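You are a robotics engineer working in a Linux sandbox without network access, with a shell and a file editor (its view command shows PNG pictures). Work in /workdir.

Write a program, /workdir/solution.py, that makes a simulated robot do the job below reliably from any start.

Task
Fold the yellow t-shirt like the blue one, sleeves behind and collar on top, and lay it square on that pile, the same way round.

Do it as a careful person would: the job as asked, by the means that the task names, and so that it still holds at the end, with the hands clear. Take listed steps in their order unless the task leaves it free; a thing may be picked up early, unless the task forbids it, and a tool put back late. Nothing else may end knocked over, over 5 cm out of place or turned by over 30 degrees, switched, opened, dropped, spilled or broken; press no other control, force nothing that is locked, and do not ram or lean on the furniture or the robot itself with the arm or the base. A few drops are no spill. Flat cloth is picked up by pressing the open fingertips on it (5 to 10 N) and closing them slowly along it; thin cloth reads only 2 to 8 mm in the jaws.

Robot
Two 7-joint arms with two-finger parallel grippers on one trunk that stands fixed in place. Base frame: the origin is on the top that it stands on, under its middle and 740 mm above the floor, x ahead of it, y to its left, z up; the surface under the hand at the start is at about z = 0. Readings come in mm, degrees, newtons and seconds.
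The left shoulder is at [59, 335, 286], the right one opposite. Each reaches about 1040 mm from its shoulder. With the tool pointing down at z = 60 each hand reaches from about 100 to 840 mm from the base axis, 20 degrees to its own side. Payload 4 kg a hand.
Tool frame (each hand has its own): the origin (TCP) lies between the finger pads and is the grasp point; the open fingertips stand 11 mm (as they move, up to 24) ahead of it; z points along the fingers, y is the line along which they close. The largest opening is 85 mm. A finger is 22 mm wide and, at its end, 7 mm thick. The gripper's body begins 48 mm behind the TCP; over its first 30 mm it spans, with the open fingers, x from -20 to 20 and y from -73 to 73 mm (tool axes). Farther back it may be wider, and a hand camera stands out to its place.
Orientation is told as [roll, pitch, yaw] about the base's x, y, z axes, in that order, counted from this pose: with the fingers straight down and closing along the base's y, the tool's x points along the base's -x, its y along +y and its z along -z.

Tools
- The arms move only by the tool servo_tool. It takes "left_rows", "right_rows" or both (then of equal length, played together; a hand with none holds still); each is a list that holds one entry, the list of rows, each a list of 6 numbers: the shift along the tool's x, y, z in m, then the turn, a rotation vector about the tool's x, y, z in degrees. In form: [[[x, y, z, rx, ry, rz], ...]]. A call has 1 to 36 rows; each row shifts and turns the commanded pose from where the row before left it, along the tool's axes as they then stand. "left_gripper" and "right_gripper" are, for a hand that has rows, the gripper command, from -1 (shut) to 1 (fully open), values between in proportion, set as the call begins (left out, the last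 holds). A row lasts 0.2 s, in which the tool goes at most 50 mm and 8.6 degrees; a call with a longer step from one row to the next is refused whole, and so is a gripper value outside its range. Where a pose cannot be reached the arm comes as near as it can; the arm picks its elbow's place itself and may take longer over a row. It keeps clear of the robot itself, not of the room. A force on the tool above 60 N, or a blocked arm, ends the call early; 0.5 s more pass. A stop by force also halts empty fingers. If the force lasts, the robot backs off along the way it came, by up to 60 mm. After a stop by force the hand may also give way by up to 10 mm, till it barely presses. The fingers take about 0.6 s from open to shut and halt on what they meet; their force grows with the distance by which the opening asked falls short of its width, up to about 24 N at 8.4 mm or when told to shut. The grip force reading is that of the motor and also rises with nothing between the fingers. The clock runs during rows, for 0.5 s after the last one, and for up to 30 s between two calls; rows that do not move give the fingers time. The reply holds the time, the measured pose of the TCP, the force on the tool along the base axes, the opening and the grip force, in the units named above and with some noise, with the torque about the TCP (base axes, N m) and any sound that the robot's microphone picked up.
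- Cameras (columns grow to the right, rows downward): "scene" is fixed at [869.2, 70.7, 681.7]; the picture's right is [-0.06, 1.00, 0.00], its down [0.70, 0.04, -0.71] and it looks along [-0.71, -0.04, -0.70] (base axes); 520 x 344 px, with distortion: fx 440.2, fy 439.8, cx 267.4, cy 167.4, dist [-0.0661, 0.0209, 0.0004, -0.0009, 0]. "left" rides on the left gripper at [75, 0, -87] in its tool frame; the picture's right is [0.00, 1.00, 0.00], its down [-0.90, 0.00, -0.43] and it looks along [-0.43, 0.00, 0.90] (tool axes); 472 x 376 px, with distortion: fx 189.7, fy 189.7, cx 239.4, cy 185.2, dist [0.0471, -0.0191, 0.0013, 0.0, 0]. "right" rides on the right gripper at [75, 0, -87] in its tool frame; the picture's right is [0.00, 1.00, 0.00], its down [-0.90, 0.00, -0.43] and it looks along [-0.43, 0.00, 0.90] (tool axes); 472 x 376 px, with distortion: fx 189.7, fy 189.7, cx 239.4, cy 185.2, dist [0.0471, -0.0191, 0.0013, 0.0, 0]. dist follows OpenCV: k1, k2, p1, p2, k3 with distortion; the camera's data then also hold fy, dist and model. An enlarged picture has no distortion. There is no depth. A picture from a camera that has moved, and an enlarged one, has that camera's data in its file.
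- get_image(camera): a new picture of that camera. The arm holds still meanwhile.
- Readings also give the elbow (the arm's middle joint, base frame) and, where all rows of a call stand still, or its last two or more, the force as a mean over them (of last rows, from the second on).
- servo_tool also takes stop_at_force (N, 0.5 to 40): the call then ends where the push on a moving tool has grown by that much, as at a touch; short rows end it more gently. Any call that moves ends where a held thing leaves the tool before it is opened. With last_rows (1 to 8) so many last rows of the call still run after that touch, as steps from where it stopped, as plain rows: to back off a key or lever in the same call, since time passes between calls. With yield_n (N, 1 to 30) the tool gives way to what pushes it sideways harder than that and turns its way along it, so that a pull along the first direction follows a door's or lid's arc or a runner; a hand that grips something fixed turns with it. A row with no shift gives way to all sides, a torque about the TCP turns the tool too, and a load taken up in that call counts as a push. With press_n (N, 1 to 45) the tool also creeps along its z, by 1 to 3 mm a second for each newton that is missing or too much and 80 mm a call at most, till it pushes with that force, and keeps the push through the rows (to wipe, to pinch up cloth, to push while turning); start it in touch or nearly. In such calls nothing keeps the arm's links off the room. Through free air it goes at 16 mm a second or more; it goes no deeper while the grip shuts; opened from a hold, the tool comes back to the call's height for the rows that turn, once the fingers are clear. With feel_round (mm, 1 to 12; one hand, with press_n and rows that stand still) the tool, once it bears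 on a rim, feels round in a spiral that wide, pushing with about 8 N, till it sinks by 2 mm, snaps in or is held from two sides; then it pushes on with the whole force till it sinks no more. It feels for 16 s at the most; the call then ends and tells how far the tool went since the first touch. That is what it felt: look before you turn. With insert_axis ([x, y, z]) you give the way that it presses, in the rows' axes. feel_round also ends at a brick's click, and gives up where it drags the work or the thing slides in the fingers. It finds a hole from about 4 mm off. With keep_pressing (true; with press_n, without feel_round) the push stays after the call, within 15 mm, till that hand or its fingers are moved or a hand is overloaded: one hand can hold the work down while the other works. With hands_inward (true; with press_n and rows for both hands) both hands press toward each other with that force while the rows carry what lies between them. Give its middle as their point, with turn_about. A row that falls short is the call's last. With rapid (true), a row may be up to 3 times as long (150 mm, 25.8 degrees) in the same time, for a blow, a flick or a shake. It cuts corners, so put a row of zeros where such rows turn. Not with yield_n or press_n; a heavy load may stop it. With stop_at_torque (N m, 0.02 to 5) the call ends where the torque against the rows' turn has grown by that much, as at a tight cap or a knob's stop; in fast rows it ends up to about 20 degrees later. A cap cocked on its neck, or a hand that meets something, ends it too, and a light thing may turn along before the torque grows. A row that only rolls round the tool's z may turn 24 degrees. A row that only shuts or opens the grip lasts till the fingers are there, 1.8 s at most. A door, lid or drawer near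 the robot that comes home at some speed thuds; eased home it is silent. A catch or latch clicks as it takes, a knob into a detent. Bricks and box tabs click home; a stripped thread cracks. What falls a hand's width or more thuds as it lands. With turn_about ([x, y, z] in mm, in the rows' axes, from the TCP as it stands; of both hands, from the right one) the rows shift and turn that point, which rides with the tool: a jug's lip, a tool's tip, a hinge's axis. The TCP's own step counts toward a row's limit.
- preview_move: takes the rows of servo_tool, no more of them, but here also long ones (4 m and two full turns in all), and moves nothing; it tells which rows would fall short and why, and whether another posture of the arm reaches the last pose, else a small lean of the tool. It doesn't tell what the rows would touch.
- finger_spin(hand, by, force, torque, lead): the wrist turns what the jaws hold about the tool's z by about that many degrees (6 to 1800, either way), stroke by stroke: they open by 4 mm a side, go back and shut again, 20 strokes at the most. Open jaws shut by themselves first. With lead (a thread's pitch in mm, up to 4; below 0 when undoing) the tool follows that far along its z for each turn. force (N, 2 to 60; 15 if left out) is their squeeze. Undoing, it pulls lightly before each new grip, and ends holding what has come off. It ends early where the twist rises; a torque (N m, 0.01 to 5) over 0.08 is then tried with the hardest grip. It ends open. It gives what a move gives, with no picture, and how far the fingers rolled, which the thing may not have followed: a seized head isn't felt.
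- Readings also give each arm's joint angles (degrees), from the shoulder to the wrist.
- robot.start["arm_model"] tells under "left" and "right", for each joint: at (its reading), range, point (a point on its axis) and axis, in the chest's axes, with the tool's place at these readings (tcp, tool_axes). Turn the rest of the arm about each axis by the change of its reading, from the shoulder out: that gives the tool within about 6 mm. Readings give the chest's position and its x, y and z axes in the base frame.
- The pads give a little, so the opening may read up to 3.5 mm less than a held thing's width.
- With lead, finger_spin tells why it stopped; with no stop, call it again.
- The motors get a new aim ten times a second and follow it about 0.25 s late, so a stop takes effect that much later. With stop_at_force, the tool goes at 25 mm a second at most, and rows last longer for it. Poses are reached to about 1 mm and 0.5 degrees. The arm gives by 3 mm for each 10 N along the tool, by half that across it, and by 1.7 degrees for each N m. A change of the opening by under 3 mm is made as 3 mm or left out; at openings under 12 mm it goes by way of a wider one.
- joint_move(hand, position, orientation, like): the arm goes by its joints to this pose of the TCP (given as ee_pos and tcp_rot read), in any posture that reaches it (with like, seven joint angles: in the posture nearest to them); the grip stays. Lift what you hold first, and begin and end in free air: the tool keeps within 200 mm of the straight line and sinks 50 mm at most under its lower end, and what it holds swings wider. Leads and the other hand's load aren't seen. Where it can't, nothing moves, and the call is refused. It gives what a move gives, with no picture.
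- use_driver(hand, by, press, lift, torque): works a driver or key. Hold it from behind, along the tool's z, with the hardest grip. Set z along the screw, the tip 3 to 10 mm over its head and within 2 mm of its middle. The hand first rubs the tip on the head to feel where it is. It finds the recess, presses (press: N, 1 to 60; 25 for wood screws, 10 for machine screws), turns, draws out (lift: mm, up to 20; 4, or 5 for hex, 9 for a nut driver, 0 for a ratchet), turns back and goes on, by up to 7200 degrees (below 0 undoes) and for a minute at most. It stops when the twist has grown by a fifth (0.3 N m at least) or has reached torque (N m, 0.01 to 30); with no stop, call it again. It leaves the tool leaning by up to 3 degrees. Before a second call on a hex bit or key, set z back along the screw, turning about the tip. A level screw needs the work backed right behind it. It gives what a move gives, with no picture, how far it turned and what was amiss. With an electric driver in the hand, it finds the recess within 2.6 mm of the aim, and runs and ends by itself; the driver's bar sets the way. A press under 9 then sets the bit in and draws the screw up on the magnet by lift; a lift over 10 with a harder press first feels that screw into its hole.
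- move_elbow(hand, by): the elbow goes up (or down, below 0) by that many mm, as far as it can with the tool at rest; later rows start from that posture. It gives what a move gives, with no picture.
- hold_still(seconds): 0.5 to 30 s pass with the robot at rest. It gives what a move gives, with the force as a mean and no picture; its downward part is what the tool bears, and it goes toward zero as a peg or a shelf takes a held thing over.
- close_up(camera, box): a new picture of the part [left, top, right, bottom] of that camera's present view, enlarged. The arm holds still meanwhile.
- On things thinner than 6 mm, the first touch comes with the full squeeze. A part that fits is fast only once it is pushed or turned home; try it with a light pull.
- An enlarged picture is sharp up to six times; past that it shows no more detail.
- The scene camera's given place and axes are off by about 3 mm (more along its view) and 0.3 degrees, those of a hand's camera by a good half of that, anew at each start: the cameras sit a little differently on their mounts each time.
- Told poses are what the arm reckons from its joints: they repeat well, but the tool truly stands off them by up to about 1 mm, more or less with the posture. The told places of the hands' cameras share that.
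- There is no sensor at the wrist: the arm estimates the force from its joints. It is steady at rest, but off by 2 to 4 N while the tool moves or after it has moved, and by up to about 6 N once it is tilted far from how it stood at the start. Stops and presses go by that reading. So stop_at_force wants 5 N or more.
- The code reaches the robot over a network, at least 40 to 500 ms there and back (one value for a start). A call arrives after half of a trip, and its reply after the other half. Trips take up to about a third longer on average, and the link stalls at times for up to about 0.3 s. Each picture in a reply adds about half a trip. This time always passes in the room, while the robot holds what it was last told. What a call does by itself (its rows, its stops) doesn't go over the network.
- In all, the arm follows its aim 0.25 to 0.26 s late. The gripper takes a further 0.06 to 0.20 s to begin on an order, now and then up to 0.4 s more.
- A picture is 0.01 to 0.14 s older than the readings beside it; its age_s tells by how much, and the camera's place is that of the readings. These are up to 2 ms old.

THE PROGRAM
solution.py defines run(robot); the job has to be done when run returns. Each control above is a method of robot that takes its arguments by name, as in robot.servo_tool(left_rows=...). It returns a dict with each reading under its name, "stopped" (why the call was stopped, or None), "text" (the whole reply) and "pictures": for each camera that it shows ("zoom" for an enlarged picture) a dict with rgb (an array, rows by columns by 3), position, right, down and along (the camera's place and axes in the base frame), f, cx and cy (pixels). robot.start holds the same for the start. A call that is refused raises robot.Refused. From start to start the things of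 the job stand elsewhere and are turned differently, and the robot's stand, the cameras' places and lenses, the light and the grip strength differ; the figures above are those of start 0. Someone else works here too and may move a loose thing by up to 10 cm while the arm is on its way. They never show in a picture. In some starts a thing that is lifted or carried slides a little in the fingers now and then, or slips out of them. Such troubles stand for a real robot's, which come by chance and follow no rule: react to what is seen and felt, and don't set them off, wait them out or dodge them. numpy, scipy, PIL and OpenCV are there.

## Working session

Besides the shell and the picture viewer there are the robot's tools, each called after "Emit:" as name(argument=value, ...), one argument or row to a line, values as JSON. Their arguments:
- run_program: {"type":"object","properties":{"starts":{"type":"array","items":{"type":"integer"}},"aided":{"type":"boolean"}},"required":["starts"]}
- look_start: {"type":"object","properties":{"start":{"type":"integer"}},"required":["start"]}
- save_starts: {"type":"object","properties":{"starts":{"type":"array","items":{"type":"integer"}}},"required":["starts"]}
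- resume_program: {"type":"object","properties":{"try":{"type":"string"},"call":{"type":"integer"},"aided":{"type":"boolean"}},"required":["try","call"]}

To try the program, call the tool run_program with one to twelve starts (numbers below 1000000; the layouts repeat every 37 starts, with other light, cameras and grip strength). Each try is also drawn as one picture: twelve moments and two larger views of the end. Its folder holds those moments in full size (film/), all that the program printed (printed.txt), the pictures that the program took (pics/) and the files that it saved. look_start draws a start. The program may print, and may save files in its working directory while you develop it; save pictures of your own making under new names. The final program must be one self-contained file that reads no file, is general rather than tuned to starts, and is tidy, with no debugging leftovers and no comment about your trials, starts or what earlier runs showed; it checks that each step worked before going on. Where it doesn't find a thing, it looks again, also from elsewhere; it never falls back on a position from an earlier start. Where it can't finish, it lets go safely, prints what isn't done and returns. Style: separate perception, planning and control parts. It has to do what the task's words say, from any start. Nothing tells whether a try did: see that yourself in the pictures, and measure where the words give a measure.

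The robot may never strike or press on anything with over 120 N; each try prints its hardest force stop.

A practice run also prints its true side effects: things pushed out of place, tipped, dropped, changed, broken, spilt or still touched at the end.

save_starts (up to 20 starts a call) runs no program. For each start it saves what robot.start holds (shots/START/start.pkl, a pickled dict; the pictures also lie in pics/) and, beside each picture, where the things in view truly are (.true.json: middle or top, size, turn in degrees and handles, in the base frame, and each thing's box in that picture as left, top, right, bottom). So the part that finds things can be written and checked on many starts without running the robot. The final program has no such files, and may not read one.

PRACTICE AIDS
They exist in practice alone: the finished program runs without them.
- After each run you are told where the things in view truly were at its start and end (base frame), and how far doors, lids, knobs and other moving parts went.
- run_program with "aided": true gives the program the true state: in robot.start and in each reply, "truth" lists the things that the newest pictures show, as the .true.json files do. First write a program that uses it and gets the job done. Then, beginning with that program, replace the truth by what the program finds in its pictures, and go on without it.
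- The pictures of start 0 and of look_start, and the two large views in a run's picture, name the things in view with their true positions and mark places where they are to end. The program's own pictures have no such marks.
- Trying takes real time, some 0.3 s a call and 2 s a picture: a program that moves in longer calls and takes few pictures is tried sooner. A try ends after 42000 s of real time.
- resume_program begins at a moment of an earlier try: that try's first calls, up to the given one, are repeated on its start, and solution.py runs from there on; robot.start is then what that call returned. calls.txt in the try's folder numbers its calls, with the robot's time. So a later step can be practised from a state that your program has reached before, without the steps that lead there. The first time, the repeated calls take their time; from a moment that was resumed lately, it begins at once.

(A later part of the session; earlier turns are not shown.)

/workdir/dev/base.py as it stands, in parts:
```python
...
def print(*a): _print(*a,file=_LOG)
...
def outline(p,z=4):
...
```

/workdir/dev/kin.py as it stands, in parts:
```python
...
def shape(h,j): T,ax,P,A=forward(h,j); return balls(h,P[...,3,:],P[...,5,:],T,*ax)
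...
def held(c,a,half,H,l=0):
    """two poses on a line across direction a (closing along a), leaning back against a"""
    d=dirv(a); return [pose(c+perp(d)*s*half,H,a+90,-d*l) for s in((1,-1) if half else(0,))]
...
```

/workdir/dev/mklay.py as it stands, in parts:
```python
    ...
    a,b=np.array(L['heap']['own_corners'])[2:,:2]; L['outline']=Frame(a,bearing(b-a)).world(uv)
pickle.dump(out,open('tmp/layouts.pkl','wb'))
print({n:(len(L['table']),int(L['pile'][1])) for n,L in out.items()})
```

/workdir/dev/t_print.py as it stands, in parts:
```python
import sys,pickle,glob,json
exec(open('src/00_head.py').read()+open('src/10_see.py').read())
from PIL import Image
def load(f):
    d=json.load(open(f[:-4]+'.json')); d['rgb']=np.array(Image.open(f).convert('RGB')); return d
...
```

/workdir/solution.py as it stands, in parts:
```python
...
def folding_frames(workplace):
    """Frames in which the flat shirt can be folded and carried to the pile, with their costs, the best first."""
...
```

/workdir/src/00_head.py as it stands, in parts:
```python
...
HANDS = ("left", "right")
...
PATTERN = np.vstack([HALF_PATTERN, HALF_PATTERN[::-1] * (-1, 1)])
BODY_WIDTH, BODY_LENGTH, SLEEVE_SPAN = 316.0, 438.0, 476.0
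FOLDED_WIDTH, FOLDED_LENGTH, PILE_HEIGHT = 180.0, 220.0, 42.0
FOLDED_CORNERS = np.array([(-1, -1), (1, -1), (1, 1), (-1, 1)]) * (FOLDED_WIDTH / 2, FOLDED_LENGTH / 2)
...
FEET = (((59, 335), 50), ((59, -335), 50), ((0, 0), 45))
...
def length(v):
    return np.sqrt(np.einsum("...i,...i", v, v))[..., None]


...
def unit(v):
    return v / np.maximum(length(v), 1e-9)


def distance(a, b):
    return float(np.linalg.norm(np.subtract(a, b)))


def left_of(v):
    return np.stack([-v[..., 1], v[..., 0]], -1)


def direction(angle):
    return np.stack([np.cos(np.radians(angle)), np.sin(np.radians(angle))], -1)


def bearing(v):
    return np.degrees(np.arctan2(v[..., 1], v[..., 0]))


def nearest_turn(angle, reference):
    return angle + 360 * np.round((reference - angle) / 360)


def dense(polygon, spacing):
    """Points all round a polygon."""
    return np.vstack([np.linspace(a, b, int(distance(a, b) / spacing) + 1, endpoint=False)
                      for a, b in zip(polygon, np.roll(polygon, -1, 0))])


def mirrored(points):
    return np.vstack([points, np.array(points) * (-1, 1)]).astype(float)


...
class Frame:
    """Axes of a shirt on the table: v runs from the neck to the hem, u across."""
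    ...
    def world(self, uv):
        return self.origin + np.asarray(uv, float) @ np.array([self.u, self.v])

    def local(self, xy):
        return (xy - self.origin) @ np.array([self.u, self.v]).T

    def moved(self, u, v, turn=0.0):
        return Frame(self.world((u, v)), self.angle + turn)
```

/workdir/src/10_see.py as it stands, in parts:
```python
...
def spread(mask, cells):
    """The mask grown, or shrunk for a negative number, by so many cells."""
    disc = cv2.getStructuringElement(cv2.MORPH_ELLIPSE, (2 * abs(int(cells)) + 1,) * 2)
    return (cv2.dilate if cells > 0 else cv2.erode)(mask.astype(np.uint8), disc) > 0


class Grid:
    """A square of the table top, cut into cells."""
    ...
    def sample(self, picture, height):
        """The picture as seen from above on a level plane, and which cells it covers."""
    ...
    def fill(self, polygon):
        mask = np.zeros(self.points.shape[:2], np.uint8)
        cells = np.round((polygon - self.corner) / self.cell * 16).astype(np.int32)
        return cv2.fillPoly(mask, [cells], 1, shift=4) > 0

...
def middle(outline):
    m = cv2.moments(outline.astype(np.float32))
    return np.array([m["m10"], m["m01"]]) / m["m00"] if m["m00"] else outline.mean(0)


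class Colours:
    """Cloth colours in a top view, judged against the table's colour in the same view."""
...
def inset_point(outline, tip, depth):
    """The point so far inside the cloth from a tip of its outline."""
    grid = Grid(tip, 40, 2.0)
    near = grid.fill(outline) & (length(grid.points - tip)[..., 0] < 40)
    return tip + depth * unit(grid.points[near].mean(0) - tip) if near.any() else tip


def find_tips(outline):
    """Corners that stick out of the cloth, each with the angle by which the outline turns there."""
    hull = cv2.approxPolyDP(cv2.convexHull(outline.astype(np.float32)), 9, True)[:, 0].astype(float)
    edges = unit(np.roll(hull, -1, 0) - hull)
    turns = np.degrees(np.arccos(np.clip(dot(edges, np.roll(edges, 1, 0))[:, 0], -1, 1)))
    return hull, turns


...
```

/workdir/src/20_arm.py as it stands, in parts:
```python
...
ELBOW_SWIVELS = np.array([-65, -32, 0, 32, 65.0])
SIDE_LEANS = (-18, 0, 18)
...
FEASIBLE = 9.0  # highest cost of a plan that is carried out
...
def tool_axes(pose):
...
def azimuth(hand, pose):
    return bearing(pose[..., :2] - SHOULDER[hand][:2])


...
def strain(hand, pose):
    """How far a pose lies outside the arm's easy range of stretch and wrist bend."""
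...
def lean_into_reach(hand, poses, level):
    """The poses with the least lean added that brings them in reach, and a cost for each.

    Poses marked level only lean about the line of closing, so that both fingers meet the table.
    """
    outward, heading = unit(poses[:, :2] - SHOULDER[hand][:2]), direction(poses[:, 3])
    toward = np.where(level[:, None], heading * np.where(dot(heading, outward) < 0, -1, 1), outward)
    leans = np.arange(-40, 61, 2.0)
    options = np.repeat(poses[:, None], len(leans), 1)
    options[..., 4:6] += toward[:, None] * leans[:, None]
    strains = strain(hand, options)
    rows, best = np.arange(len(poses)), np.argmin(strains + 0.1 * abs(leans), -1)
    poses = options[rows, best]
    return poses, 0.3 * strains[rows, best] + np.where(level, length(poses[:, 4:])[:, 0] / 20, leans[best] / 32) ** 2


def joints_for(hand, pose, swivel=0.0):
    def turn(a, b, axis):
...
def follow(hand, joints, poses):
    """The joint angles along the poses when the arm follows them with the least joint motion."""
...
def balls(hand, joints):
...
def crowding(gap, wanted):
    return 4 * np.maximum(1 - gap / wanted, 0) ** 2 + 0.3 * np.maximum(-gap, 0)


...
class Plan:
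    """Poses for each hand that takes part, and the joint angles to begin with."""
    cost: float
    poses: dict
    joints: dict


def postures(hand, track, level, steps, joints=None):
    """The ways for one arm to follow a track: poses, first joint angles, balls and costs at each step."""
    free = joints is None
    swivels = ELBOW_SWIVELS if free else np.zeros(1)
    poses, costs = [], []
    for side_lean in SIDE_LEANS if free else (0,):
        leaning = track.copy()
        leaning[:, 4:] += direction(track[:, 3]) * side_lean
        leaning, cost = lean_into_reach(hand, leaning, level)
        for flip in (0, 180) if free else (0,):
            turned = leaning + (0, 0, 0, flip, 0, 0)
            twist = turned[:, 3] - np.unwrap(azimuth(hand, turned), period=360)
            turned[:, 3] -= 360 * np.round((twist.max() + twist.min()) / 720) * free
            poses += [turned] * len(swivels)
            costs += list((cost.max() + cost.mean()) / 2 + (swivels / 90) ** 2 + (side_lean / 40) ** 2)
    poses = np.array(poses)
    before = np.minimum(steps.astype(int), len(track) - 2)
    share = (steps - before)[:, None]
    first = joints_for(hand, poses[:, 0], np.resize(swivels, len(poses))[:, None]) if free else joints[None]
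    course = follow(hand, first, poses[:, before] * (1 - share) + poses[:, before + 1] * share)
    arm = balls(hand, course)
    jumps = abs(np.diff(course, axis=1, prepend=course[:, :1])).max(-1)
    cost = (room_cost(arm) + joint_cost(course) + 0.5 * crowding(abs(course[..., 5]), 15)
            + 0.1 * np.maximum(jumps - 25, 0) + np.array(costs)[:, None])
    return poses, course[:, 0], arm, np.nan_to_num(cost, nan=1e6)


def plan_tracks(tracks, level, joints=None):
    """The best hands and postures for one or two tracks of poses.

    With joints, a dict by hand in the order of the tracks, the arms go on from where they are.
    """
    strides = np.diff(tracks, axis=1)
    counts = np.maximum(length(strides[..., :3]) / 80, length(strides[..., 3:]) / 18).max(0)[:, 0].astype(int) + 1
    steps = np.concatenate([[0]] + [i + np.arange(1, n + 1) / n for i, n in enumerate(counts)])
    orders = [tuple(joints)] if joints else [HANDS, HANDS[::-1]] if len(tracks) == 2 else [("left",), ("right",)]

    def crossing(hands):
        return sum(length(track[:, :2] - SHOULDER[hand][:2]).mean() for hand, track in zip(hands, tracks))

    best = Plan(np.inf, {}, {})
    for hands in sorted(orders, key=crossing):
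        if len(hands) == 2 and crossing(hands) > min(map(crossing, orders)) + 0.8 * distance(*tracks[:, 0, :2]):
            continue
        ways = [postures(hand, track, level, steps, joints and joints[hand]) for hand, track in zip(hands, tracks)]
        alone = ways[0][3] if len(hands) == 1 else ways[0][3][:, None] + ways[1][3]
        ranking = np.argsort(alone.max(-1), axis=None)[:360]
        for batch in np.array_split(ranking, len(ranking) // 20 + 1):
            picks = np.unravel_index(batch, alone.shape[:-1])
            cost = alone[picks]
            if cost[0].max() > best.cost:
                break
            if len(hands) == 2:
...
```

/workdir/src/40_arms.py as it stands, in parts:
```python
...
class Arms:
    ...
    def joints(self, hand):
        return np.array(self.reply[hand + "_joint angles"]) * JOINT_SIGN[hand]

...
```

```bash
cd /workdir && d=runs/005_start0; grep -n "stop_at_force" $d/solution.py | cut -c1-250; (cat $d/log.txt 2>/dev/null || cat $d/printed.txt) | grep '^#' | cut -c1-230 | head -14; for d in runs/007_start37 runs/007_start111 runs/007_start222; do (cat $d/log.txt 2>/dev/null || cat $d/printed.txt) | grep '^#' | cut -c1-230 | sed -n 6,11p; done; grep -h "left the tool" -r runs/*/log.txt runs/*/printed.txt | cut -c1-250 | head
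```

```text
69:        b.move(**{h:(P+[0,0,0],None)},stop_at_force=6,step=5)
# 1 servo_tool 1.0s clock 1.6 stop None pics [] [('l', [424.8, 138.5, 120.1], [-14.9, 0.0, 0.2], [1.0, 0.7, 0.0], 42.5), ('r', [477.9, -77.2, 120.0], [14.8, 0.2, 0.2], [-1.1, 1.2, 0.0], 42.9)]
# 2 servo_tool 5.3s clock 2.8 stop None pics [] [('l', [424.8, 118.7, 35.6], [-15.1, 0.1, 0.2], [1.3, -0.6, -0.1], 42.5), ('r', [477.9, -57.6, 34.7], [14.8, 0.1, 0.2], [-0.3, 1.4, 0.8], 42.9)]
# 3 get_image 1.7s clock None stop None pics ['scene'] []
# 4 get_image 2.0s clock None stop None pics ['left'] []
# 5 get_image 2.0s clock None stop None pics ['right'] []
# 6 servo_tool 11.3s clock 4.4 stop stopped in row 3 (left hand): the force on the tool changed by as much as was asked; the commanded pose now lies on the row's line, as far along as the tool got pics [] [('l', [425.2, 118.5, 32.
# 7 servo_tool 83.8s clock 11.4 stop None pics [] [('l', [425.4, 116.7, 30.2], [-14.8, -0.1, 0.1], [-0.1, 0.4, 7.4], 6.7)]
# 8 servo_tool 18.6s clock 12.8 stop stopped in row 4 (right hand): the force on the tool changed by as much as was asked; the commanded pose now lies on the row's line, as far along as the tool got pics [] [('r', [478.2, -57.2, 2
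# 9 servo_tool 158.6s clock 19.8 stop None pics [] [('r', [478.5, -56.2, 26.2], [15.1, -0.1, 0.1], [-1.3, 1.4, 8.8], 5.9)]
# 10 get_image 4.9s clock None stop None pics ['scene'] []
# 11 get_image 6.7s clock None stop None pics ['left'] []
# 12 get_image 6.8s clock None stop None pics ['right'] []
# 13 servo_tool 59.1s clock 22.2 stop None pics [] [('l', [424.6, 138.5, 200.6], [-14.8, -0.1, 0.2], [0.3, -0.3, -2.6], 6.3), ('r', [478.1, -77.6, 196.3], [14.9, 0.2, 0.1], [-0.2, -0.3, 0.8], 3.3)]
# 14 get_image 2.7s clock None stop None pics ['scene'] []
# 6 servo_tool 11.8s clock 16.8 rows 2 stop None l [420, 244, 420, 90, 0, -20] z419.5 F[0.0, -3.8, -2.4] w6.7 g5.9 r [420, -244, 420, -90, 0, 20] z419.7 F[-0.8, 4.8, -3.1] w4.1 g10.0
# 7 get_image 2.6s scene
# 8 get_image 4.0s left
# 9 servo_tool 76.2s clock 25.1 rows 16 stop None l [260, 150, 40, 90, 0, -10] z40.1 F[1.0, -3.3, -1.6] w6.7 g6.0 r [284, -330, 61, -90, 0, 11] z60.8 F[-0.6, 3.6, 0.7] w4.1 g8.9
# 10 servo_tool 15.3s clock 28.5 rows 7 stop None l [380, 250, 380, 0, 0, 0] z379.7 F[1.3, 0.2, -0.9] w40.0 g0.2 r [380, -91, 451, 0, 20, 0] z450.9 F[-0.4, -0.6, -0.5] w40.0 g0.0
# 11 get_image 0.6s right
# 6 servo_tool 12.0s clock 12.9 rows 2 stop None l [420, 242, 418, 90, 0, -20] z417.7 F[0.9, -0.9, 0.4] w6.1 g24.1 r [422, -243, 418, -90, 0, 20] z418.4 F[1.2, 2.4, 0.8] w3.0 g33.1
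# 7 get_image 2.8s scene
# 8 get_image 3.7s left
# 9 servo_tool 55.1s clock 18.6 rows 18 stop None l [560, 148, 37, 90, -1, -10] z36.6 F[-0.6, -1.6, 1.0] w6.1 g24.2 r [561, -328, 36, -90, -1, 10] z36.3 F[0.1, 1.7, 0.9] w3.0 g32.9
# 10 servo_tool 16.4s clock 21.6 rows 7 stop None l [381, 248, 377, 0, 0, 0] z377.2 F[1.3, 0.0, -0.8] w39.9 g0.1 r [382, -89, 449, 0, 20, 0] z448.9 F[0.5, -0.3, 0.6] w40.3 g0.1
# 11 get_image 0.6s right
# 6 servo_tool 13.8s clock 16.9 rows 2 stop None l [420, 244, 420, 90, 0, -20] z419.5 F[-2.5, -5.6, -2.1] w7.2 g6.7 r [420, -244, 420, -90, 0, 20] z419.7 F[-0.4, 4.8, 1.7] w3.2 g39.4
# 7 get_image 3.9s scene
# 8 get_image 5.6s left
# 9 servo_tool 79.6s clock 26.2 rows 16 stop None l [259, 150, 41, 90, 0, -10] z40.6 F[-2.0, -3.4, -0.1] w7.2 g7.1 r [282, -330, 59, -90, 0, 11] z59.3 F[0.2, 3.8, 1.7] w3.2 g39.9
# 10 servo_tool 17.2s clock 29.7 rows 7 stop None l [379, 250, 380, 0, 0, 0] z380.4 F[-3.2, -0.2, -2.7] w40.0 g0.0 r [382, -92, 452, 0, 20, 0] z451.6 F[1.9, -0.3, 1.4] w40.3 g0.1
# 11 get_image 0.7s right
# 41 servo_tool 39.5s clock 157.4 rows 14 stop stopped in row 10 (left hand): the held thing left the tool; the commanded pose is now the measured one l [450, 54, 138, 93, -21, -1] z137.8 F[-1.9, -2.0, -1.1] w0.0 g21.6 r [459, -94, 140, -87, -20, -1]
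    TEXT ['stopped in row 10 (left hand): the held thing left the tool; the commanded pose is now the measured one']
```

```bash
cd /workdir && cp -r src src_bak1 && python3 - <<'E'
s=open('src/20_arm.py').read()
s=s.replace('''    Poses marked level only lean about the line of closing, so that both fingers meet the table.
    """''','''    Poses marked level only lean about the line of closing, so that both fingers meet the table,
    and the fingertips' lower corner then takes the place of their middle.
    """''')
s=s.replace('''    poses = options[rows, best]
    return poses, 0.3 * strains[rows, best] + np.where(level, length(poses[:, 4:])[:, 0] / 20, leans[best] / 32) ** 2
''','''    poses = options[rows, best]
    lean = length(poses[:, 4:])
    poses[level, :3] += np.hstack([unit(poses[:, 4:]) * np.minimum(lean / 2, 7), 10 * np.sin(np.radians(lean))])[level]
    return poses, 0.3 * strains[rows, best] + np.where(level, lean[:, 0] / 20, leans[best] / 32) ** 2
''')
old=s[s.index('def postures('):s.index('    arm = balls(hand, course)')]
new='''def postures(hand, track, level, steps, start=None):
    """The ways for one arm to follow a track: poses, first joint angles, balls and costs at each step.

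    With start, the present pose and joint angles, the arm goes on from there.
    """
    swivels = np.zeros(1) if start else ELBOW_SWIVELS
    poses, costs = [], []
    for side_lean in SIDE_LEANS:
        leaning = track.copy()
        leaning[:, 4:] += direction(track[:, 3]) * side_lean
        leaning, cost = lean_into_reach(hand, leaning, level)
        for flip in (180 * round((start[0][3] - track[0, 3]) / 180),) if start else (0, 180):
            turned = leaning + (0, 0, 0, flip, 0, 0)
            if start:
                turned[0] = start[0]
            else:
                twist = turned[:, 3] - np.unwrap(azimuth(hand, turned), period=360)
                turned[:, 3] -= 360 * np.round((twist.max() + twist.min()) / 720)
            poses += [turned] * len(swivels)
            costs += list((cost.max() + cost.mean()) / 2 + (swivels / 90) ** 2 + (side_lean / 40) ** 2)
    poses = np.array(poses)
    before = np.minimum(steps.astype(int), len(track) - 2)
    share = (steps - before)[:, None]
    first = np.tile(start[1], (len(poses), 1)) if start else joints_for(
        hand, poses[:, 0], np.resize(swivels, len(poses))[:, None])
    course = follow(hand, first, poses[:, before] * (1 - share) + poses[:, before + 1] * share)
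'''
s=s.replace(old,new)
s=s.replace('''def plan_tracks(tracks, level, joints=None):
    """The best hands and postures for one or two tracks of poses.

    With joints, a dict by hand in the order of the tracks, the arms go on from where they are.
''','''def plan_tracks(tracks, level, starts=None):
    """The best hands and postures for one or two tracks of poses.

    With starts, a dict by hand in the order of the tracks, the arms go on from where they are.
''')
s=s.replace("orders = [tuple(joints)] if joints else","orders = [tuple(starts)] if starts else").replace("steps, joints and joints[hand])","steps, starts and starts[hand])")
s=s.replace('''    poses: dict
    joints: dict
''','''    poses: dict
    joints: dict

    @property
    def rating(self):
        """The cost as it counts in a sum over several moves."""
        return self.cost ** 2 / 4 if self.cost <= FEASIBLE else 60 + self.cost

    def part(self, first, last=None):
        return {hand: poses[first:last] for hand, poses in self.poses.items()}
''')
open('src/20_arm.py','w').write(s)
E
cat > src/30_moves.py <<'E'


# ================================================================ planning: moves with the cloth

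HOVER = 170.0  # height above a pinch from which the hands come down
HEM_HALF = BODY_WIDTH / 2 - 9  # half the distance of the hands on the hem
SLEEVE_HALF = SLEEVE_SPAN / 2 - 6  # the same on the sleeves, and the most on any two tips
SHORT_RUN = 280.0  # length of a lay that only puts the shirt down between two grasps
PINCH, RELEASE = 2, -6  # places of the pinch and of the first pose of letting go in a move's plan


@dataclass
class Move:
    """Pinch the cloth at the first poses of the tracks, carry it along them and let go at the last."""
    tracks: np.ndarray  # hand, step, pose
    stride: float = 45.0  # longest step in one row
    opening: float = 34.0  # of the fingers before the pinch
    sweep: np.ndarray = None  # stroke of the opening fingers that wipes the cloth off them

    def plan(self, starts=None):
        """Adds two poses that come down, unless the hands already hold the cloth, and six that let go and leave."""
        tracks = []
        for track in self.tracks:
            end = track[-1]
            if self.sweep is None:
                leave = [end - np.r_[tool_axes(end)[2] * back, 0, 0, 0] for back in (1, 3, 6, 25, 55)]
            else:
                leave = [end + np.r_[self.sweep * share, rise, 0, 0, 0]
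                         for share, rise in ((0, -1), (0.05, -2), (0.4, -3), (1, -3), (1.1, 25))]
            above = np.r_[leave[-1][:2], end[2] + HOVER, end[3], end[4:] / 2]
            approach = [] if starts else [track[0] + (0, 0, rise, 0, 0, 0) for rise in (HOVER, 30)]
            tracks.append([*approach, *track, *leave, above])
        level = np.zeros(len(tracks[0]), bool)
        level[1:PINCH + 1] = not starts
        level[RELEASE - 1:-1] = self.sweep is not None
        return plan_tracks(np.array(tracks), level, starts)


def grip(centre, angle, half, height, lean=0.0):
    """Two hands side by side, or one for half = 0, closing along the angle and leaning back against it."""
    along, across = direction(angle), left_of(direction(angle))
    splay = 0.25 * max(110 - half, 0)
    return [[*(centre + across * side * half), height, angle + 90, *(-along * lean - across * side * splay)]
            for side in ((1, -1) if half else (0,))]


def tracks_of(grips):
    return np.swapaxes(np.array(grips, float), 0, 1)


def turns_to(angle, start, period=360):
    """The ways to count an angle that the hands can turn to from the start."""
    options = angle + period * (np.round((start - angle) / period) + np.arange(-1, 2))
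    return options[abs(options - start) <= 0.58 * period + 15]


def swing_over(start, start_angle, end, end_angle, half, height, lean=0.0):
    """Grips that carry hanging cloth from one place to another, turning it where the arms have most room."""
    turn = end_angle - start_angle
    pull = min(abs(turn) / 120 + 0.2, 0.8)
    via = (start + end) / 2 * (1 - pull) + np.array([390.0, 0]) * pull
    return [grip((1 - t) ** 2 * start + 2 * t * (1 - t) * (2 * via - (start + end) / 2) + t * t * end,
                 start_angle + turn * t, half, height, lean * t) for t in (0.25, 0.5, 0.75, 1)]


def drape(frame, angle, half, hang, run):
    """Grips that lay cloth hanging so far down over a run from the frame's origin along its v."""
    steps = ((-7, hang + 17), (18, 0.1 * hang + 0.9 * run - 28), (0.59 * run, 0.49 * run), (run, 8))
    return [grip(frame.world((0, v)), angle, half, height) for v, height in steps]


def pull_out(point, height, inward, frame):
    """Lift the shirt by one point and put it down in the frame."""
    angle = bearing(inward)
    grips = [grip(point, angle, 0, height), grip(point, angle, 0, height + 110), grip(point + inward * 60, angle, 0, 350),
             *drape(frame, angle, 0, 400, SHORT_RUN)]
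    return Move(tracks_of(grips), stride=55)


def short_lay(frame, angle, half):
    """Put down the shirt that hangs stretched between the hands."""
    return drape(frame, angle, half, SHORT_RUN + 15, SHORT_RUN)


def spread_out(tips, frame, end_angle):
    """Lift the shirt by two tips, stretch it on the way to the first pose of a short lay, and put it down."""
    centre, angle, half = tips.mean(0), bearing(tips[0] - tips[1]) - 90, distance(*tips) / 2
    slack = min(half, SLEEVE_HALF - 30)
    grips = [grip(centre, angle, half, 0), grip(centre, angle, slack, 110), grip(centre, angle, slack, 310),
             *swing_over(centre, angle, frame.world((0, -7)), end_angle, slack, 410),
             *short_lay(frame, end_angle, SLEEVE_HALF)]
    return Move(tracks_of(grips), stride=55)


def hem_lay(corners, inward, frame, end_angle, run):
    """Lift the shirt by its hem corners and lay it out in the frame."""
    centre, angle = corners.mean(0), bearing(inward)
    half = distance(*corners) / 2 - 6
    lifted = centre + inward * 110
    grips = [grip(centre + inward * 4, angle, half, 0), grip(centre + inward * 38, angle, min(half, HEM_HALF), 100),
             grip(lifted, angle, HEM_HALF, 330),
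             *swing_over(lifted, angle, frame.world((0, -7)), end_angle, HEM_HALF, BODY_LENGTH + 27)[:-1],
             *drape(frame, end_angle, HEM_HALF, BODY_LENGTH, run)]
    return Move(tracks_of(grips), stride=55, sweep=frame.v * 30)


def side_fold(frame, side, sleeve=(222, 110), corner=(148, 427)):
    """Fold one side over on to the back, by its sleeve and its hem corner, given as (distance from the middle, v)."""
    outward = frame.u * side
    tracks = []
    for (u, v), crease in ((sleeve, FOLDED_WIDTH / 2 + 4), (corner, FOLDED_WIDTH / 2 + 1)):
        radius = u - crease - 4.5
        turns = np.radians([0, 25, 50, 75, 100, 125, 145, 165, 180])
        tracks.append([[*frame.world((side * (u - radius * (1 - np.cos(turn))), v)),
                        0.85 * radius * np.sin(turn) + 16 * turn / np.pi, bearing(outward) + 90,
                        *(outward * 30 * (turn / np.pi) ** 1.5)] for turn in turns])
    return Move(np.array(tracks))


def half_fold(frame, middle_u=0.0, half=78.0, hem=BODY_LENGTH + 5):
    """Fold the hem up to the collar."""
    start, end = hem - 6, 2 * (FOLDED_LENGTH + 13) - hem + 22
    radius = (start - end) / 2
    return Move(tracks_of([
        grip(frame.world((middle_u * (1 - turn / np.pi), start - radius * (1 - np.cos(turn)))), frame.angle + 180, half,
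             0.7 * radius * np.sin(turn) + 24 * turn / np.pi, 30 * (turn / np.pi) ** 1.5)
        for turn in np.radians(np.arange(0, 181, 20))]), stride=48)


def carry(frame, fold, half, pile, face_up, touch, hang_lean, end_lean):
    """Lift the folded shirt by its fold and lay it face up on the pile, collar first.

    Face up it is taken from the pile, face down from the table.
    """
    angle, sense, base = frame.angle + 180, -1 if face_up else 1, PILE_HEIGHT * face_up
    end_angle = nearest_turn(pile.angle + 180 * face_up, angle)
    collar_end = pile.moved(0, -fold / 2)
    grips = [grip(frame.world((0, fold - back)), angle, half, base + height)
             for back, height in ((12, 1), (25, 60), (90, 180), (150, 270))]
    if not face_up:
        grips += swing_over(frame.world((0, fold - 150)), angle, collar_end.world((0, touch)), end_angle, half,
                            PILE_HEIGHT + 250, hang_lean)
    steps = ((touch, 250, 0), (touch + 2, 205, 0), (35, 188, 0.1), (112, 125, 0.4), (fold - 52, 60, 0.8), (fold - 26, 16, 1))
    grips += [grip(collar_end.world((0, v)), end_angle, half, PILE_HEIGHT + height,
                   sense * (hang_lean + (end_lean - hang_lean) * share)) for v, height, share in steps[not face_up:]]
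    return Move(tracks_of(grips), stride=40, opening=40)
E
cat > src/35_choose.py <<'E'


# ================================================================ planning: where to work

@dataclass
class Choice:
    """A move with its plan, the frame in which it leaves the shirt, and a cost that counts later moves too."""
    cost: float = np.inf
    move: Move = None
    plan: Plan = None
    frame: Frame = None


def cheapest(options, limit=np.inf):
    """The best of some (cost, move, frame), given by rising cost, with the arms' effort added."""
    best = Choice()
    for cost, move, frame in options:
        if cost + 1 > min(best.cost, limit):
            break
        plan = move.plan()
        if cost + plan.rating < best.cost:
            best = Choice(cost + plan.rating, move, plan, frame)
    return best


def choose_carry(frame, pile, fold=FOLDED_LENGTH, half=70.0, face_up=False):
    manners = ((0, -15, 0, 45), (1, 5, 35, 45), (2, -15, 0, 20), (4, 15, 30, 25), (6, -15, -20, 0))
    return cheapest((cost, carry(frame, fold, half, pile, face_up, *manner), pile) for cost, *manner in manners)


class Workplace:
    """The table and the pile on it: where the shirt has room, and how to get it there."""

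    def __init__(self, table, pile):
        self.pile = pile
        self.grid = grid = Grid((350, 0), 850, 4.0)
        things = grid.fill(pile.world(FOLDED_CORNERS * 1.08))
        for foot, radius in FEET:
            things |= length(grid.points - foot)[..., 0] < radius
        self.to_edge, self.to_things = self.depth(grid.fill(table)), self.depth(~things)
        self.coarse = Grid((350, 0), 850, 16.0)
        spots = np.concatenate([self.coarse.points, np.zeros(self.coarse.points.shape[:2] + (4,))], -1)
        self.effort = [np.minimum(strain(hand, spots) / 25, 6) ** 1.5 for hand in HANDS]
        self.folding_frames = self.find_folding_frames()

    def depth(self, mask):
        inside, outside = (cv2.distanceTransform(m.astype(np.uint8), cv2.DIST_L2, 5) for m in (mask, ~mask))
        return (inside - outside) * self.grid.cell

    def cloth_cost(self, points):
        """For cloth that only has to lie there; the last but one axis counts the points."""
        return (crowding(self.grid.read(self.to_edge, points).min(-1) + 20, 45)
                + crowding(self.grid.read(self.to_things, points).min(-1) + 5, 30))

    def pinch_cost(self, points):
        """For cloth that has to be pinched there."""
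        return (crowding(self.grid.read(self.to_edge, points).min(-1) - 15, 35)
                + crowding(self.grid.read(self.to_things, points).min(-1) - 22, 30))

    def reach_cost(self, one, other):
        """A quick guess of how hard two hands reach these places."""
        left, right = self.effort
        read = self.coarse.read
        return np.minimum(read(left, one) + read(right, other), read(left, other) + read(right, one))

    def frames(self, lying, pinched, pairs, count, angle_cost):
        """Some (cost, frame) in which a pattern has room; the best, and not too much alike."""
        x, y, angle = (a.ravel() for a in np.meshgrid(np.arange(150, 700, 12.0), np.arange(-420, 421, 12.0),
                                                      np.arange(0, 360, 5.0)))
        centres = np.stack([x, y], -1)
        roomy = np.minimum(self.grid.read(self.to_edge, centres), self.grid.read(self.to_things, centres)) > 90
        centres, angle = centres[roomy], angle[roomy]
        v = direction(angle)
        origins = centres - v * lying[:, 1].mean()

        def place(uv):
            return origins[:, None] + left_of(v)[:, None] * uv[:, :1] + v[:, None] * uv[:, 1:]

        room = self.cloth_cost(place(lying)) + self.pinch_cost(place(pinched))
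        cost = (room + angle_cost(angle) + length(centres - (400, 0))[:, 0] / 400
                + sum(self.reach_cost(*np.moveaxis(place(pair), 1, 0)) for pair in pairs) / len(pairs))
        found = []
        while len(found) < count and cost.size and cost.min() < 60:
            i = cost.argmin()
            found.append((room[i], Frame(origins[i], angle[i])))
            cost[length(centres - centres[i])[:, 0] / 50 + abs((angle - angle[i] + 180) % 360 - 180) / 18 < 1] = np.inf
        return found

    def find_folding_frames(self):
        """Some (cost, frame) in which the shirt can be laid, folded and taken to the pile, the best first."""
        pinched = mirrored([(222, 110), (148, 427)])
        pairs = [pinched[:2], pinched[2:], mirrored([(78, 437)]), mirrored([(70, 210)]), mirrored([(78, 40)])]
        rated = []
        for cost, frame in self.frames(dense(PATTERN, 35), pinched, pairs, 40, lambda angle: np.maximum(
                abs((angle - self.pile.angle) % 360 - 180) - 110, 0) / 10):
            limit = min([known for known, _ in rated], default=np.inf) + 12
            lay = Move(tracks_of(drape(frame, frame.angle, HEM_HALF, BODY_LENGTH, BODY_LENGTH)), sweep=frame.v * 30)
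            for move in (half_fold(frame), side_fold(frame, 1), side_fold(frame, -1), lay):
                if cost < limit:
                    cost += move.plan().rating
            if cost < limit:
                rated.append((cost + min(choose_carry(frame, self.pile).cost, 70), frame))
        return sorted(rated, key=lambda entry: entry[0])

    def rest_frames(self, half, hem, count, sideways):
        """Some (cost, frame) for a short lay that leaves the hem at this v.

        Either hand reaches either corner of a hem that points at the robot; sideways says how much that is worth.
        """
        body = dense(np.array([(-170, -30), (170, -30), (170, SHORT_RUN), (-170, SHORT_RUN)]), 35)
        hands = mirrored([(half, SHORT_RUN)])
        pinched = np.vstack([mirrored([(155, hem - 25), (155, hem + 25)]), hands * (0.95, 1)])
        pairs = [mirrored([(half, 0)]), hands, mirrored([(155, hem)])]
        return sorted(self.frames(body, pinched, pairs, count, lambda angle: sideways * direction(angle)[:, 0] ** 2),
                      key=lambda entry: entry[0])

    def choose_spread(self, tips):
        angle = bearing(tips[0] - tips[1]) - 90
        return cheapest(sorted(((cost + 2 * frame.v[0] ** 2, spread_out(tips, frame, end_angle), frame)
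                                for cost, frame in self.rest_frames(SLEEVE_HALF, 0, 24, 2)
                                for end_angle in turns_to(frame.angle, angle, 180)), key=lambda option: option[0]))

    def choose_pull(self, point, height, inward):
        return cheapest((cost, pull_out(point, height, inward, frame), frame)
                        for cost, frame in self.rest_frames(HEM_HALF, 0, 6, 0))

    def choose_flat_lay(self, corners, inward, face_up, limit=np.inf):
        """The lay that leaves the shirt face down, ready to be folded."""
        return cheapest(((cost, hem_lay(corners, inward, frame, end_angle, BODY_LENGTH), frame)
                         for cost, frame in self.folding_frames[:6]
                         for end_angle in turns_to(frame.angle + (0 if face_up else 180), bearing(inward))), limit)

    def choose_rest(self, corners, inward, face_up, limit):
        """The short lay, if any is under the limit, after which a flat lay is easy; and which face is then up."""
        best, best_face = Choice(limit), face_up
        least = self.folding_frames[0][0]
        for cost, frame in self.rest_frames(HEM_HALF, SHORT_RUN, 30, 4):
            for turned in (False, True):
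                rest = cheapest(((cost, hem_lay(corners, inward, frame, end_angle, SHORT_RUN), frame) for end_angle in
                                 turns_to(frame.angle + (0 if turned else 180), bearing(inward))), best.cost - least)
                if rest.cost + least < min(best.cost, least + 50):
                    hem = frame.world(mirrored([(HEM_HALF + 4, SHORT_RUN + 10)]))
                    rest.cost += self.choose_flat_lay(hem, -frame.v, face_up != turned, best.cost - rest.cost).cost
                    if rest.cost < best.cost:
                        best, best_face = rest, face_up != turned
            if best.cost < least + 8:
                break
        return best, best_face
E
cat >> src/10_see.py <<'E'


def tip_pairs(outline, held=(), keep_one=False):
    """Pairs of points to lift the shirt by, the best first: far apart, and not both just held."""
    tips, turns = find_tips(outline)
    points = np.array([inset_point(outline, tip, 17) for tip in tips])
    old = [any(distance(tip, place) < 60 for place in held) for tip in tips]
    pairs = [(distance(tips[i], tips[j]) + (turns[i] + turns[j]) * (2 if len(held) else 0.1)
              - (0, -150 if keep_one else 250, 600)[old[i] + old[j]], i, j)
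             for i in range(len(tips)) for j in range(i) if distance(points[i], points[j]) > 140]
    return [points[[i, j]] for _, i, j in sorted(pairs, reverse=True)]


def side_points(outline, frame, side):
    """Where to pinch the sleeve and the hem corner of one side, as (distance from the middle, v)."""
    uv = frame.local(outline) * (side, 1)
    sleeve = uv[np.argmax(np.where(uv[:, 1] < 230, uv @ (1, -0.36), -np.inf))]
    return sleeve + (-15, 8), uv[np.argmax(uv @ (1, 1))] + (-8, -11)


def lies_as_before(picture, outline, point, height):
    """Whether the cloth round the point still keeps to the outline."""
    grid = Grid(point, 220, 2.5)
    rgb, seen = grid.sample(picture, height)
    colours = Colours(rgb, seen)
    before = grid.fill(outline)
    changed = colours.yellow & ~spread(before, 6) | spread(before, -6) & ~spread(colours.yellow | colours.red, 3)
    return (changed & seen & (length(grid.points - point)[..., 0] < 55)).sum() * grid.cell ** 2 < 500
E
cat > dev/t_plan.py <<'E'
import sys,pickle,time
exec(''.join(open('src/'+f).read() for f in('00_head.py','10_see.py','20_arm.py','30_moves.py','35_choose.py')))
LL=pickle.load(open('tmp/layouts.pkl','rb')); tiles=[]
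for n in map(int,sys.argv[1:]):
    L=LL[n]; t=time.time(); W=Workplace(L['table'],Frame(*L['pile'])); R=W.folding_frames; T=[time.time()-t]
    im=np.zeros((260,200,3),'u1'); c=lambda q:np.round((np.asarray(q)-(-100,-650))/5).astype(int)
    cv2.fillPoly(im,[c(L['table'])],(60,60,60)); cv2.fillPoly(im,[c(W.pile.world(FOLDED_CORNERS))],(200,100,0))
    for f,r in FEET: cv2.circle(im,tuple(c(f).tolist()),r//5,(255,255,255),-1)
    cv2.fillPoly(im,[c(L['outline'])],(0,120,120))
    tips=tip_pairs(L['outline'])[0]; t=time.time(); S=W.choose_spread(tips); T.append(time.time()-t)
    box=np.array([(-158,0),(158,0),(158,280),(-158,280)])
    cv2.polylines(im,[c(S.frame.world(box))],True,(0,0,255),1)
    msg='%d F %.1f %s %d | tips %.1f S %.1f/%.1f %d'%(n,R[0][0],R[0][1].origin.round(),R[0][1].angle,W.pinch_cost(tips),S.cost,S.plan.cost,S.frame.angle)
    hem=S.frame.world(mirrored([(150,10)]))
    for up in (True,False):
        t=time.time(); D=W.choose_flat_lay(hem,S.frame.v,up); msg+=' | %s D %.1f/%.1f'%('up' if up else 'dn',D.cost-R[0][0],D.plan.cost)
        if D.cost>R[0][0]+8:
            G,f=W.choose_rest(hem,S.frame.v,up,D.cost-4)
            if G.move: msg+=' G %.1f/%.1f %d'%(G.cost-R[0][0],G.plan.cost,G.frame.angle); cv2.polylines(im,[c(G.frame.world(box))],True,(0,255,0),1)
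        T.append(time.time()-t)
    cv2.polylines(im,[c(R[0][1].world(PATTERN))],True,(0,255,255),1)
    print(msg,np.round(T).astype(int),flush=True)
    cv2.putText(im,str(n),(2,14),0,.5,(255,255,255)); tiles.append(im)
while len(tiles)%9: tiles.append(tiles[0]*0)
cv2.imwrite('tmp/m%s.jpg'%sys.argv[1],np.vstack([np.hstack(tiles[i:i+9]) for i in range(0,len(tiles),9)]))
E
export OMP_NUM_THREADS=1 OPENBLAS_NUM_THREADS=1
(timeout 560 python3 dev/t_plan.py 0 1 2 3 4 5 6 7 8 > tmp/a.txt 2>&1 &  timeout 560 python3 dev/t_plan.py 9 10 11 12 13 14 15 19 35 > tmp/b.txt 2>&1; wait); cat tmp/a.txt tmp/b.txt
```

```text
0 F 3.7 [ 262. -191.] 50 | tips 0.0 S 0.0/0.2 90 | up D 0.7/1.6 | dn D 1.0/2.0 [7 1 0 0]
1 F 88.9 [374.  83.] 230 | tips 0.0 S 1.1/1.5 60 | up D 13.2/1.6 G 4.9/1.7 115 | dn D 3.7/3.8 [6 0 3 0]
2 F 87.0 [ 475. -171.] 160 | tips 0.0 S 0.6/1.2 255 | up D 5.5/3.1 | dn D 5.6/3.2 [5 1 0 0]
3 F 21.7 [524. -55.] 175 | tips 0.0 S 0.3/1.2 90 | up D 2.9/3.4 | dn D 2.4/3.1 [5 0 0 0]
4 F 148.0 [ 367. -141.] 120 | tips 0.0 S 2.4/1.5 155 | up D 1.2/2.2 | dn D 23.0/0.8 G 2.5/0.9 290 [13  1  0  1]
5 F 44.7 [91.  8.] 320 | tips 0.0 S 1.5/1.9 60 | up D 1.3/2.3 | dn D 7.8/5.6 [5 1 0 0]
6 F 22.8 [521. -86.] 170 | tips 0.0 S 0.3/1.0 90 | up D 2.7/3.3 | dn D 2.9/3.4 [6 0 0 0]
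7 F 113.2 [121. -59.] 55 | tips 0.2 S 1.3/1.4 310 | up D 47.8/5.4 G 31.9/2.8 300 | dn D 29.9/8.2 [ 5  1 14 13]
8 F 75.2 [ 517. -105.] 165 | tips 0.0 S 0.4/1.3 90 | up D 1.9/2.6 | dn D 1.4/2.2 [6 0 0 0]
9 F 10.9 [ 286. -234.] 65 | tips 0.0 S 0.0/0.2 90 | up D 0.0/0.2 | dn D 0.0/0.3 [7 1 0 0]
10 F 12.9 [ 399. -115.] 105 | tips 0.0 S 0.1/0.7 90 | up D 1.9/2.8 | dn D 1.9/2.8 [6 0 0 0]
11 F 86.9 [ 475. -171.] 160 | tips 0.0 S 0.9/1.8 100 | up D 20.2/8.9 | dn D 71.8/11.5 G 20.2/0.4 260 [ 7  1 24 23]
12 F 96.6 [ 483. -265.] 150 | tips 0.0 S 0.6/1.3 75 | up D 6.3/2.9 | dn D 1.8/2.7 [6 2 0 0]
13 F 73.9 [407. -95.] 125 | tips 0.0 S 0.7/1.2 115 | up D 3.5/3.7 | dn D 5.4/1.6 [6 1 0 0]
14 F 5.1 [ 247. -215.] 45 | tips 2.9 S 0.3/1.1 90 | up D 0.0/0.3 | dn D 0.2/0.8 [7 1 0 0]
15 F 95.6 [413.  -4.] 220 | tips 0.0 S 2.3/1.7 315 | up D 8.8/2.3 | dn D 17.2/6.2 G 5.8/2.1 320 [4 1 1 2]
19 F 165.9 [ 217. -242.] 95 | tips 0.0 S 4.8/3.3 350 | up D 87.0/24.2 G 61.9/1.0 60 | dn D 60.3/4.8 [ 5  3 16 12]
35 F 146.2 [31. 64.] 40 | tips 0.0 S 23.2/6.8 210 | up D 100.9/40.9 G 89.2/2.1 50 | dn D 91.4/31.4 [5 1 6 6]
```

```bash
cd /workdir && python3 - <<'E'
s=open('src/35_choose.py').read()
old=s[s.index("            lay = Move("):s.index("            if cost < limit:\n                rated")]
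new='''            for move in (half_fold(frame), side_fold(frame, 1), side_fold(frame, -1)):
                if cost < limit:
                    cost += move.plan().rating
            if cost < limit:
                lay = tracks_of(drape(frame, frame.angle, HEM_HALF, BODY_LENGTH, BODY_LENGTH))
                cost += plan_tracks(lay, np.arange(4) == 3).rating
'''
s=s.replace(old,new)
open('src/35_choose.py','w').write(s)
E
export OMP_NUM_THREADS=1 OPENBLAS_NUM_THREADS=1
(timeout 570 python3 dev/t_plan.py 0 1 2 3 4 5 6 7 8 9 10 11 12 13 14 15 16 17 > tmp/a.txt 2>&1 &  timeout 570 python3 dev/t_plan.py 18 19 20 21 22 23 24 25 26 27 28 29 30 31 32 34 35 36 > tmp/b.txt 2>&1; wait); cat tmp/a.txt tmp/b.txt; python3 -c "
import cv2,numpy as np
cv2.imwrite('tmp/m.jpg',np.vstack([cv2.imread('tmp/m0.jpg'),cv2.imread('tmp/m18.jpg')]))"
```

```text
0 F 0.7 [ 241. -167.] 55 | tips 0.0 S 0.0/0.2 90 | up D 1.0/2.0 | dn D 1.0/2.0 [8 1 0 0]
1 F 11.3 [ 395. -359.] 125 | tips 0.0 S 1.1/1.5 60 | up D 4.3/3.2 | dn D 4.0/3.0 [5 0 0 0]
2 F 9.7 [ 475. -171.] 160 | tips 0.0 S 0.6/1.2 255 | up D 6.9/5.0 | dn D 7.0/5.1 [4 1 0 0]
3 F 2.8 [ 249. -247.] 75 | tips 0.0 S 0.3/1.2 90 | up D 0.2/0.9 | dn D 1.0/2.0 [6 0 0 0]
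4 F 73.3 [ 367. -141.] 120 | tips 0.0 S 2.4/1.5 155 | up D 1.2/2.2 | dn D 19.1/4.2 G 2.5/0.9 290 [12  1  0  2]
5 F 7.6 [ 449. -335.] 135 | tips 0.0 S 1.5/1.9 60 | up D 2.8/3.4 | dn D 1.4/2.3 [5 1 0 0]
6 F 2.0 [ 268. -215.] 80 | tips 0.0 S 0.3/1.0 90 | up D 0.4/1.3 | dn D 0.7/1.3 [6 0 0 0]
7 F 7.4 [403. 429.] 240 | tips 0.2 S 1.3/1.4 310 | up D 7.1/5.3 | dn D 3.4/3.7 [4 1 1 0]
8 F 1.9 [ 268. -299.] 80 | tips 0.0 S 0.4/1.3 90 | up D 0.4/1.2 | dn D 1.4/2.4 [5 0 0 0]
9 F 0.8 [ 347. -266.] 85 | tips 0.0 S 0.0/0.2 90 | up D 0.1/0.5 | dn D 0.8/1.8 [7 1 0 0]
10 F 1.4 [ 470. -174.] 115 | tips 0.0 S 0.1/0.7 90 | up D 0.5/1.3 | dn D 0.8/1.8 [8 1 0 0]
11 F 9.5 [ 475. -171.] 160 | tips 0.0 S 0.9/1.8 100 | up D 7.4/4.9 | dn D 7.1/4.7 [5 1 0 0]
12 F 3.1 [ 308. -215.] 100 | tips 0.0 S 0.6/1.3 75 | up D 5.8/4.7 | dn D 2.1/1.1 [5 2 0 0]
13 F 2.3 [ 374. -150.] 115 | tips 0.0 S 0.7/1.2 115 | up D 0.6/0.9 | dn D 1.0/1.6 [5 1 0 0]
14 F 4.0 [ 247. -215.] 45 | tips 2.9 S 0.3/1.1 90 | up D 0.0/0.3 | dn D 0.2/0.8 [14  1  0  0]
15 F 10.8 [ 395. -359.] 125 | tips 0.0 S 2.3/1.7 315 | up D 15.1/7.0 G 6.4/1.1 50 | dn D 10.2/5.4 [4 1 8 1]
16 F 3.7 [415. 129.] 240 | tips 0.0 S 1.8/2.0 310 | up D 1.3/2.3 | dn D 1.0/2.0 [5 2 0 0]
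17 F 0.5 [ 316. -275.] 80 | tips 0.0 S 0.0/0.2 90 | up D 0.0/0.4 | dn D 0.8/1.8 [8 1 0 0]
18 F 1.6 [ 531. -205.] 150 | tips 0.0 S 0.2/0.8 90 | up D 0.7/1.6 | dn D 1.0/2.0 [6 0 0 0]
19 F 17.9 [ 389. -347.] 135 | tips 0.0 S 4.8/3.3 350 | up D 71.6/10.8 G 8.1/1.0 60 | dn D 6.5/4.8 [ 4  3 15  0]
20 F 0.8 [ 600. -188.] 155 | tips 0.0 S 0.2/1.0 90 | up D 0.3/1.2 | dn D 1.2/2.2 [8 1 0 0]
21 F 2.0 [ 485. -269.] 145 | tips 0.0 S 0.1/0.5 85 | up D 1.2/2.1 | dn D 1.1/2.1 [6 1 0 0]
22 F 9.5 [ 475. -171.] 160 | tips 0.0 S 0.5/0.9 255 | up D 2.3/1.8 | dn D 2.4/1.8 [5 2 0 0]
23 F 2.2 [ 579. -169.] 150 | tips 0.0 S 0.0/0.2 90 | up D 0.3/1.0 | dn D 0.3/1.0 [8 1 0 0]
24 F 2.8 [345. 169.] 250 | tips 0.0 S 0.3/1.2 90 | up D 1.2/2.2 | dn D 2.6/2.8 [5 0 0 0]
25 F 3.0 [297. 259.] 285 | tips 0.0 S 0.0/0.4 90 | up D 0.2/1.0 | dn D 0.0/0.3 [10  1  0  0]
26 F 1.9 [ 268. -263.] 80 | tips 0.0 S 0.3/1.2 270 | up D 1.2/2.2 | dn D 0.3/1.0 [5 0 0 0]
27 F 1.8 [ 316. -287.] 80 | tips 0.0 S 0.3/1.2 90 | up D 0.1/0.5 | dn D 0.6/1.5 [7 0 0 0]
28 F 10.1 [ 475. -171.] 160 | tips 0.0 S 0.5/0.9 255 | up D 5.8/1.9 | dn D 5.6/1.7 [5 1 0 0]
29 F 1.2 [ 607. -171.] 160 | tips 0.0 S 0.2/0.8 90 | up D 0.5/1.4 | dn D 1.2/2.2 [7 1 0 0]
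30 F 0.7 [ 316. -299.] 80 | tips 0.0 S 0.2/0.8 90 | up D 0.1/0.6 | dn D 0.5/1.4 [7 1 0 0]
31 F 8.0 [437.  35.] 225 | tips 0.0 S 1.0/1.5 65 | up D 7.0/3.8 | dn D 3.3/3.7 [5 1 0 0]
32 F 2.1 [ 363. -175.] 105 | tips 0.0 S 0.9/1.9 270 | up D 2.5/1.8 | dn D 0.5/1.4 [5 1 1 0]
34 F 9.5 [ 475. -171.] 160 | tips 0.0 S 1.1/2.0 100 | up D 6.5/1.8 | dn D 6.7/2.0 [5 1 0 0]
35 F 68.9 [425. 368.] 220 | tips 0.0 S 23.2/6.8 210 | up D 75.9/15.9 G 25.4/2.1 50 | dn D 75.0/15.0 G 21.1/2.1 50 [5 1 6 6]
36 F 1.8 [ 268. -251.] 80 | tips 0.0 S 0.4/1.2 90 | up D 0.3/1.0 | dn D 1.4/2.4 [5 0 0 0]
```

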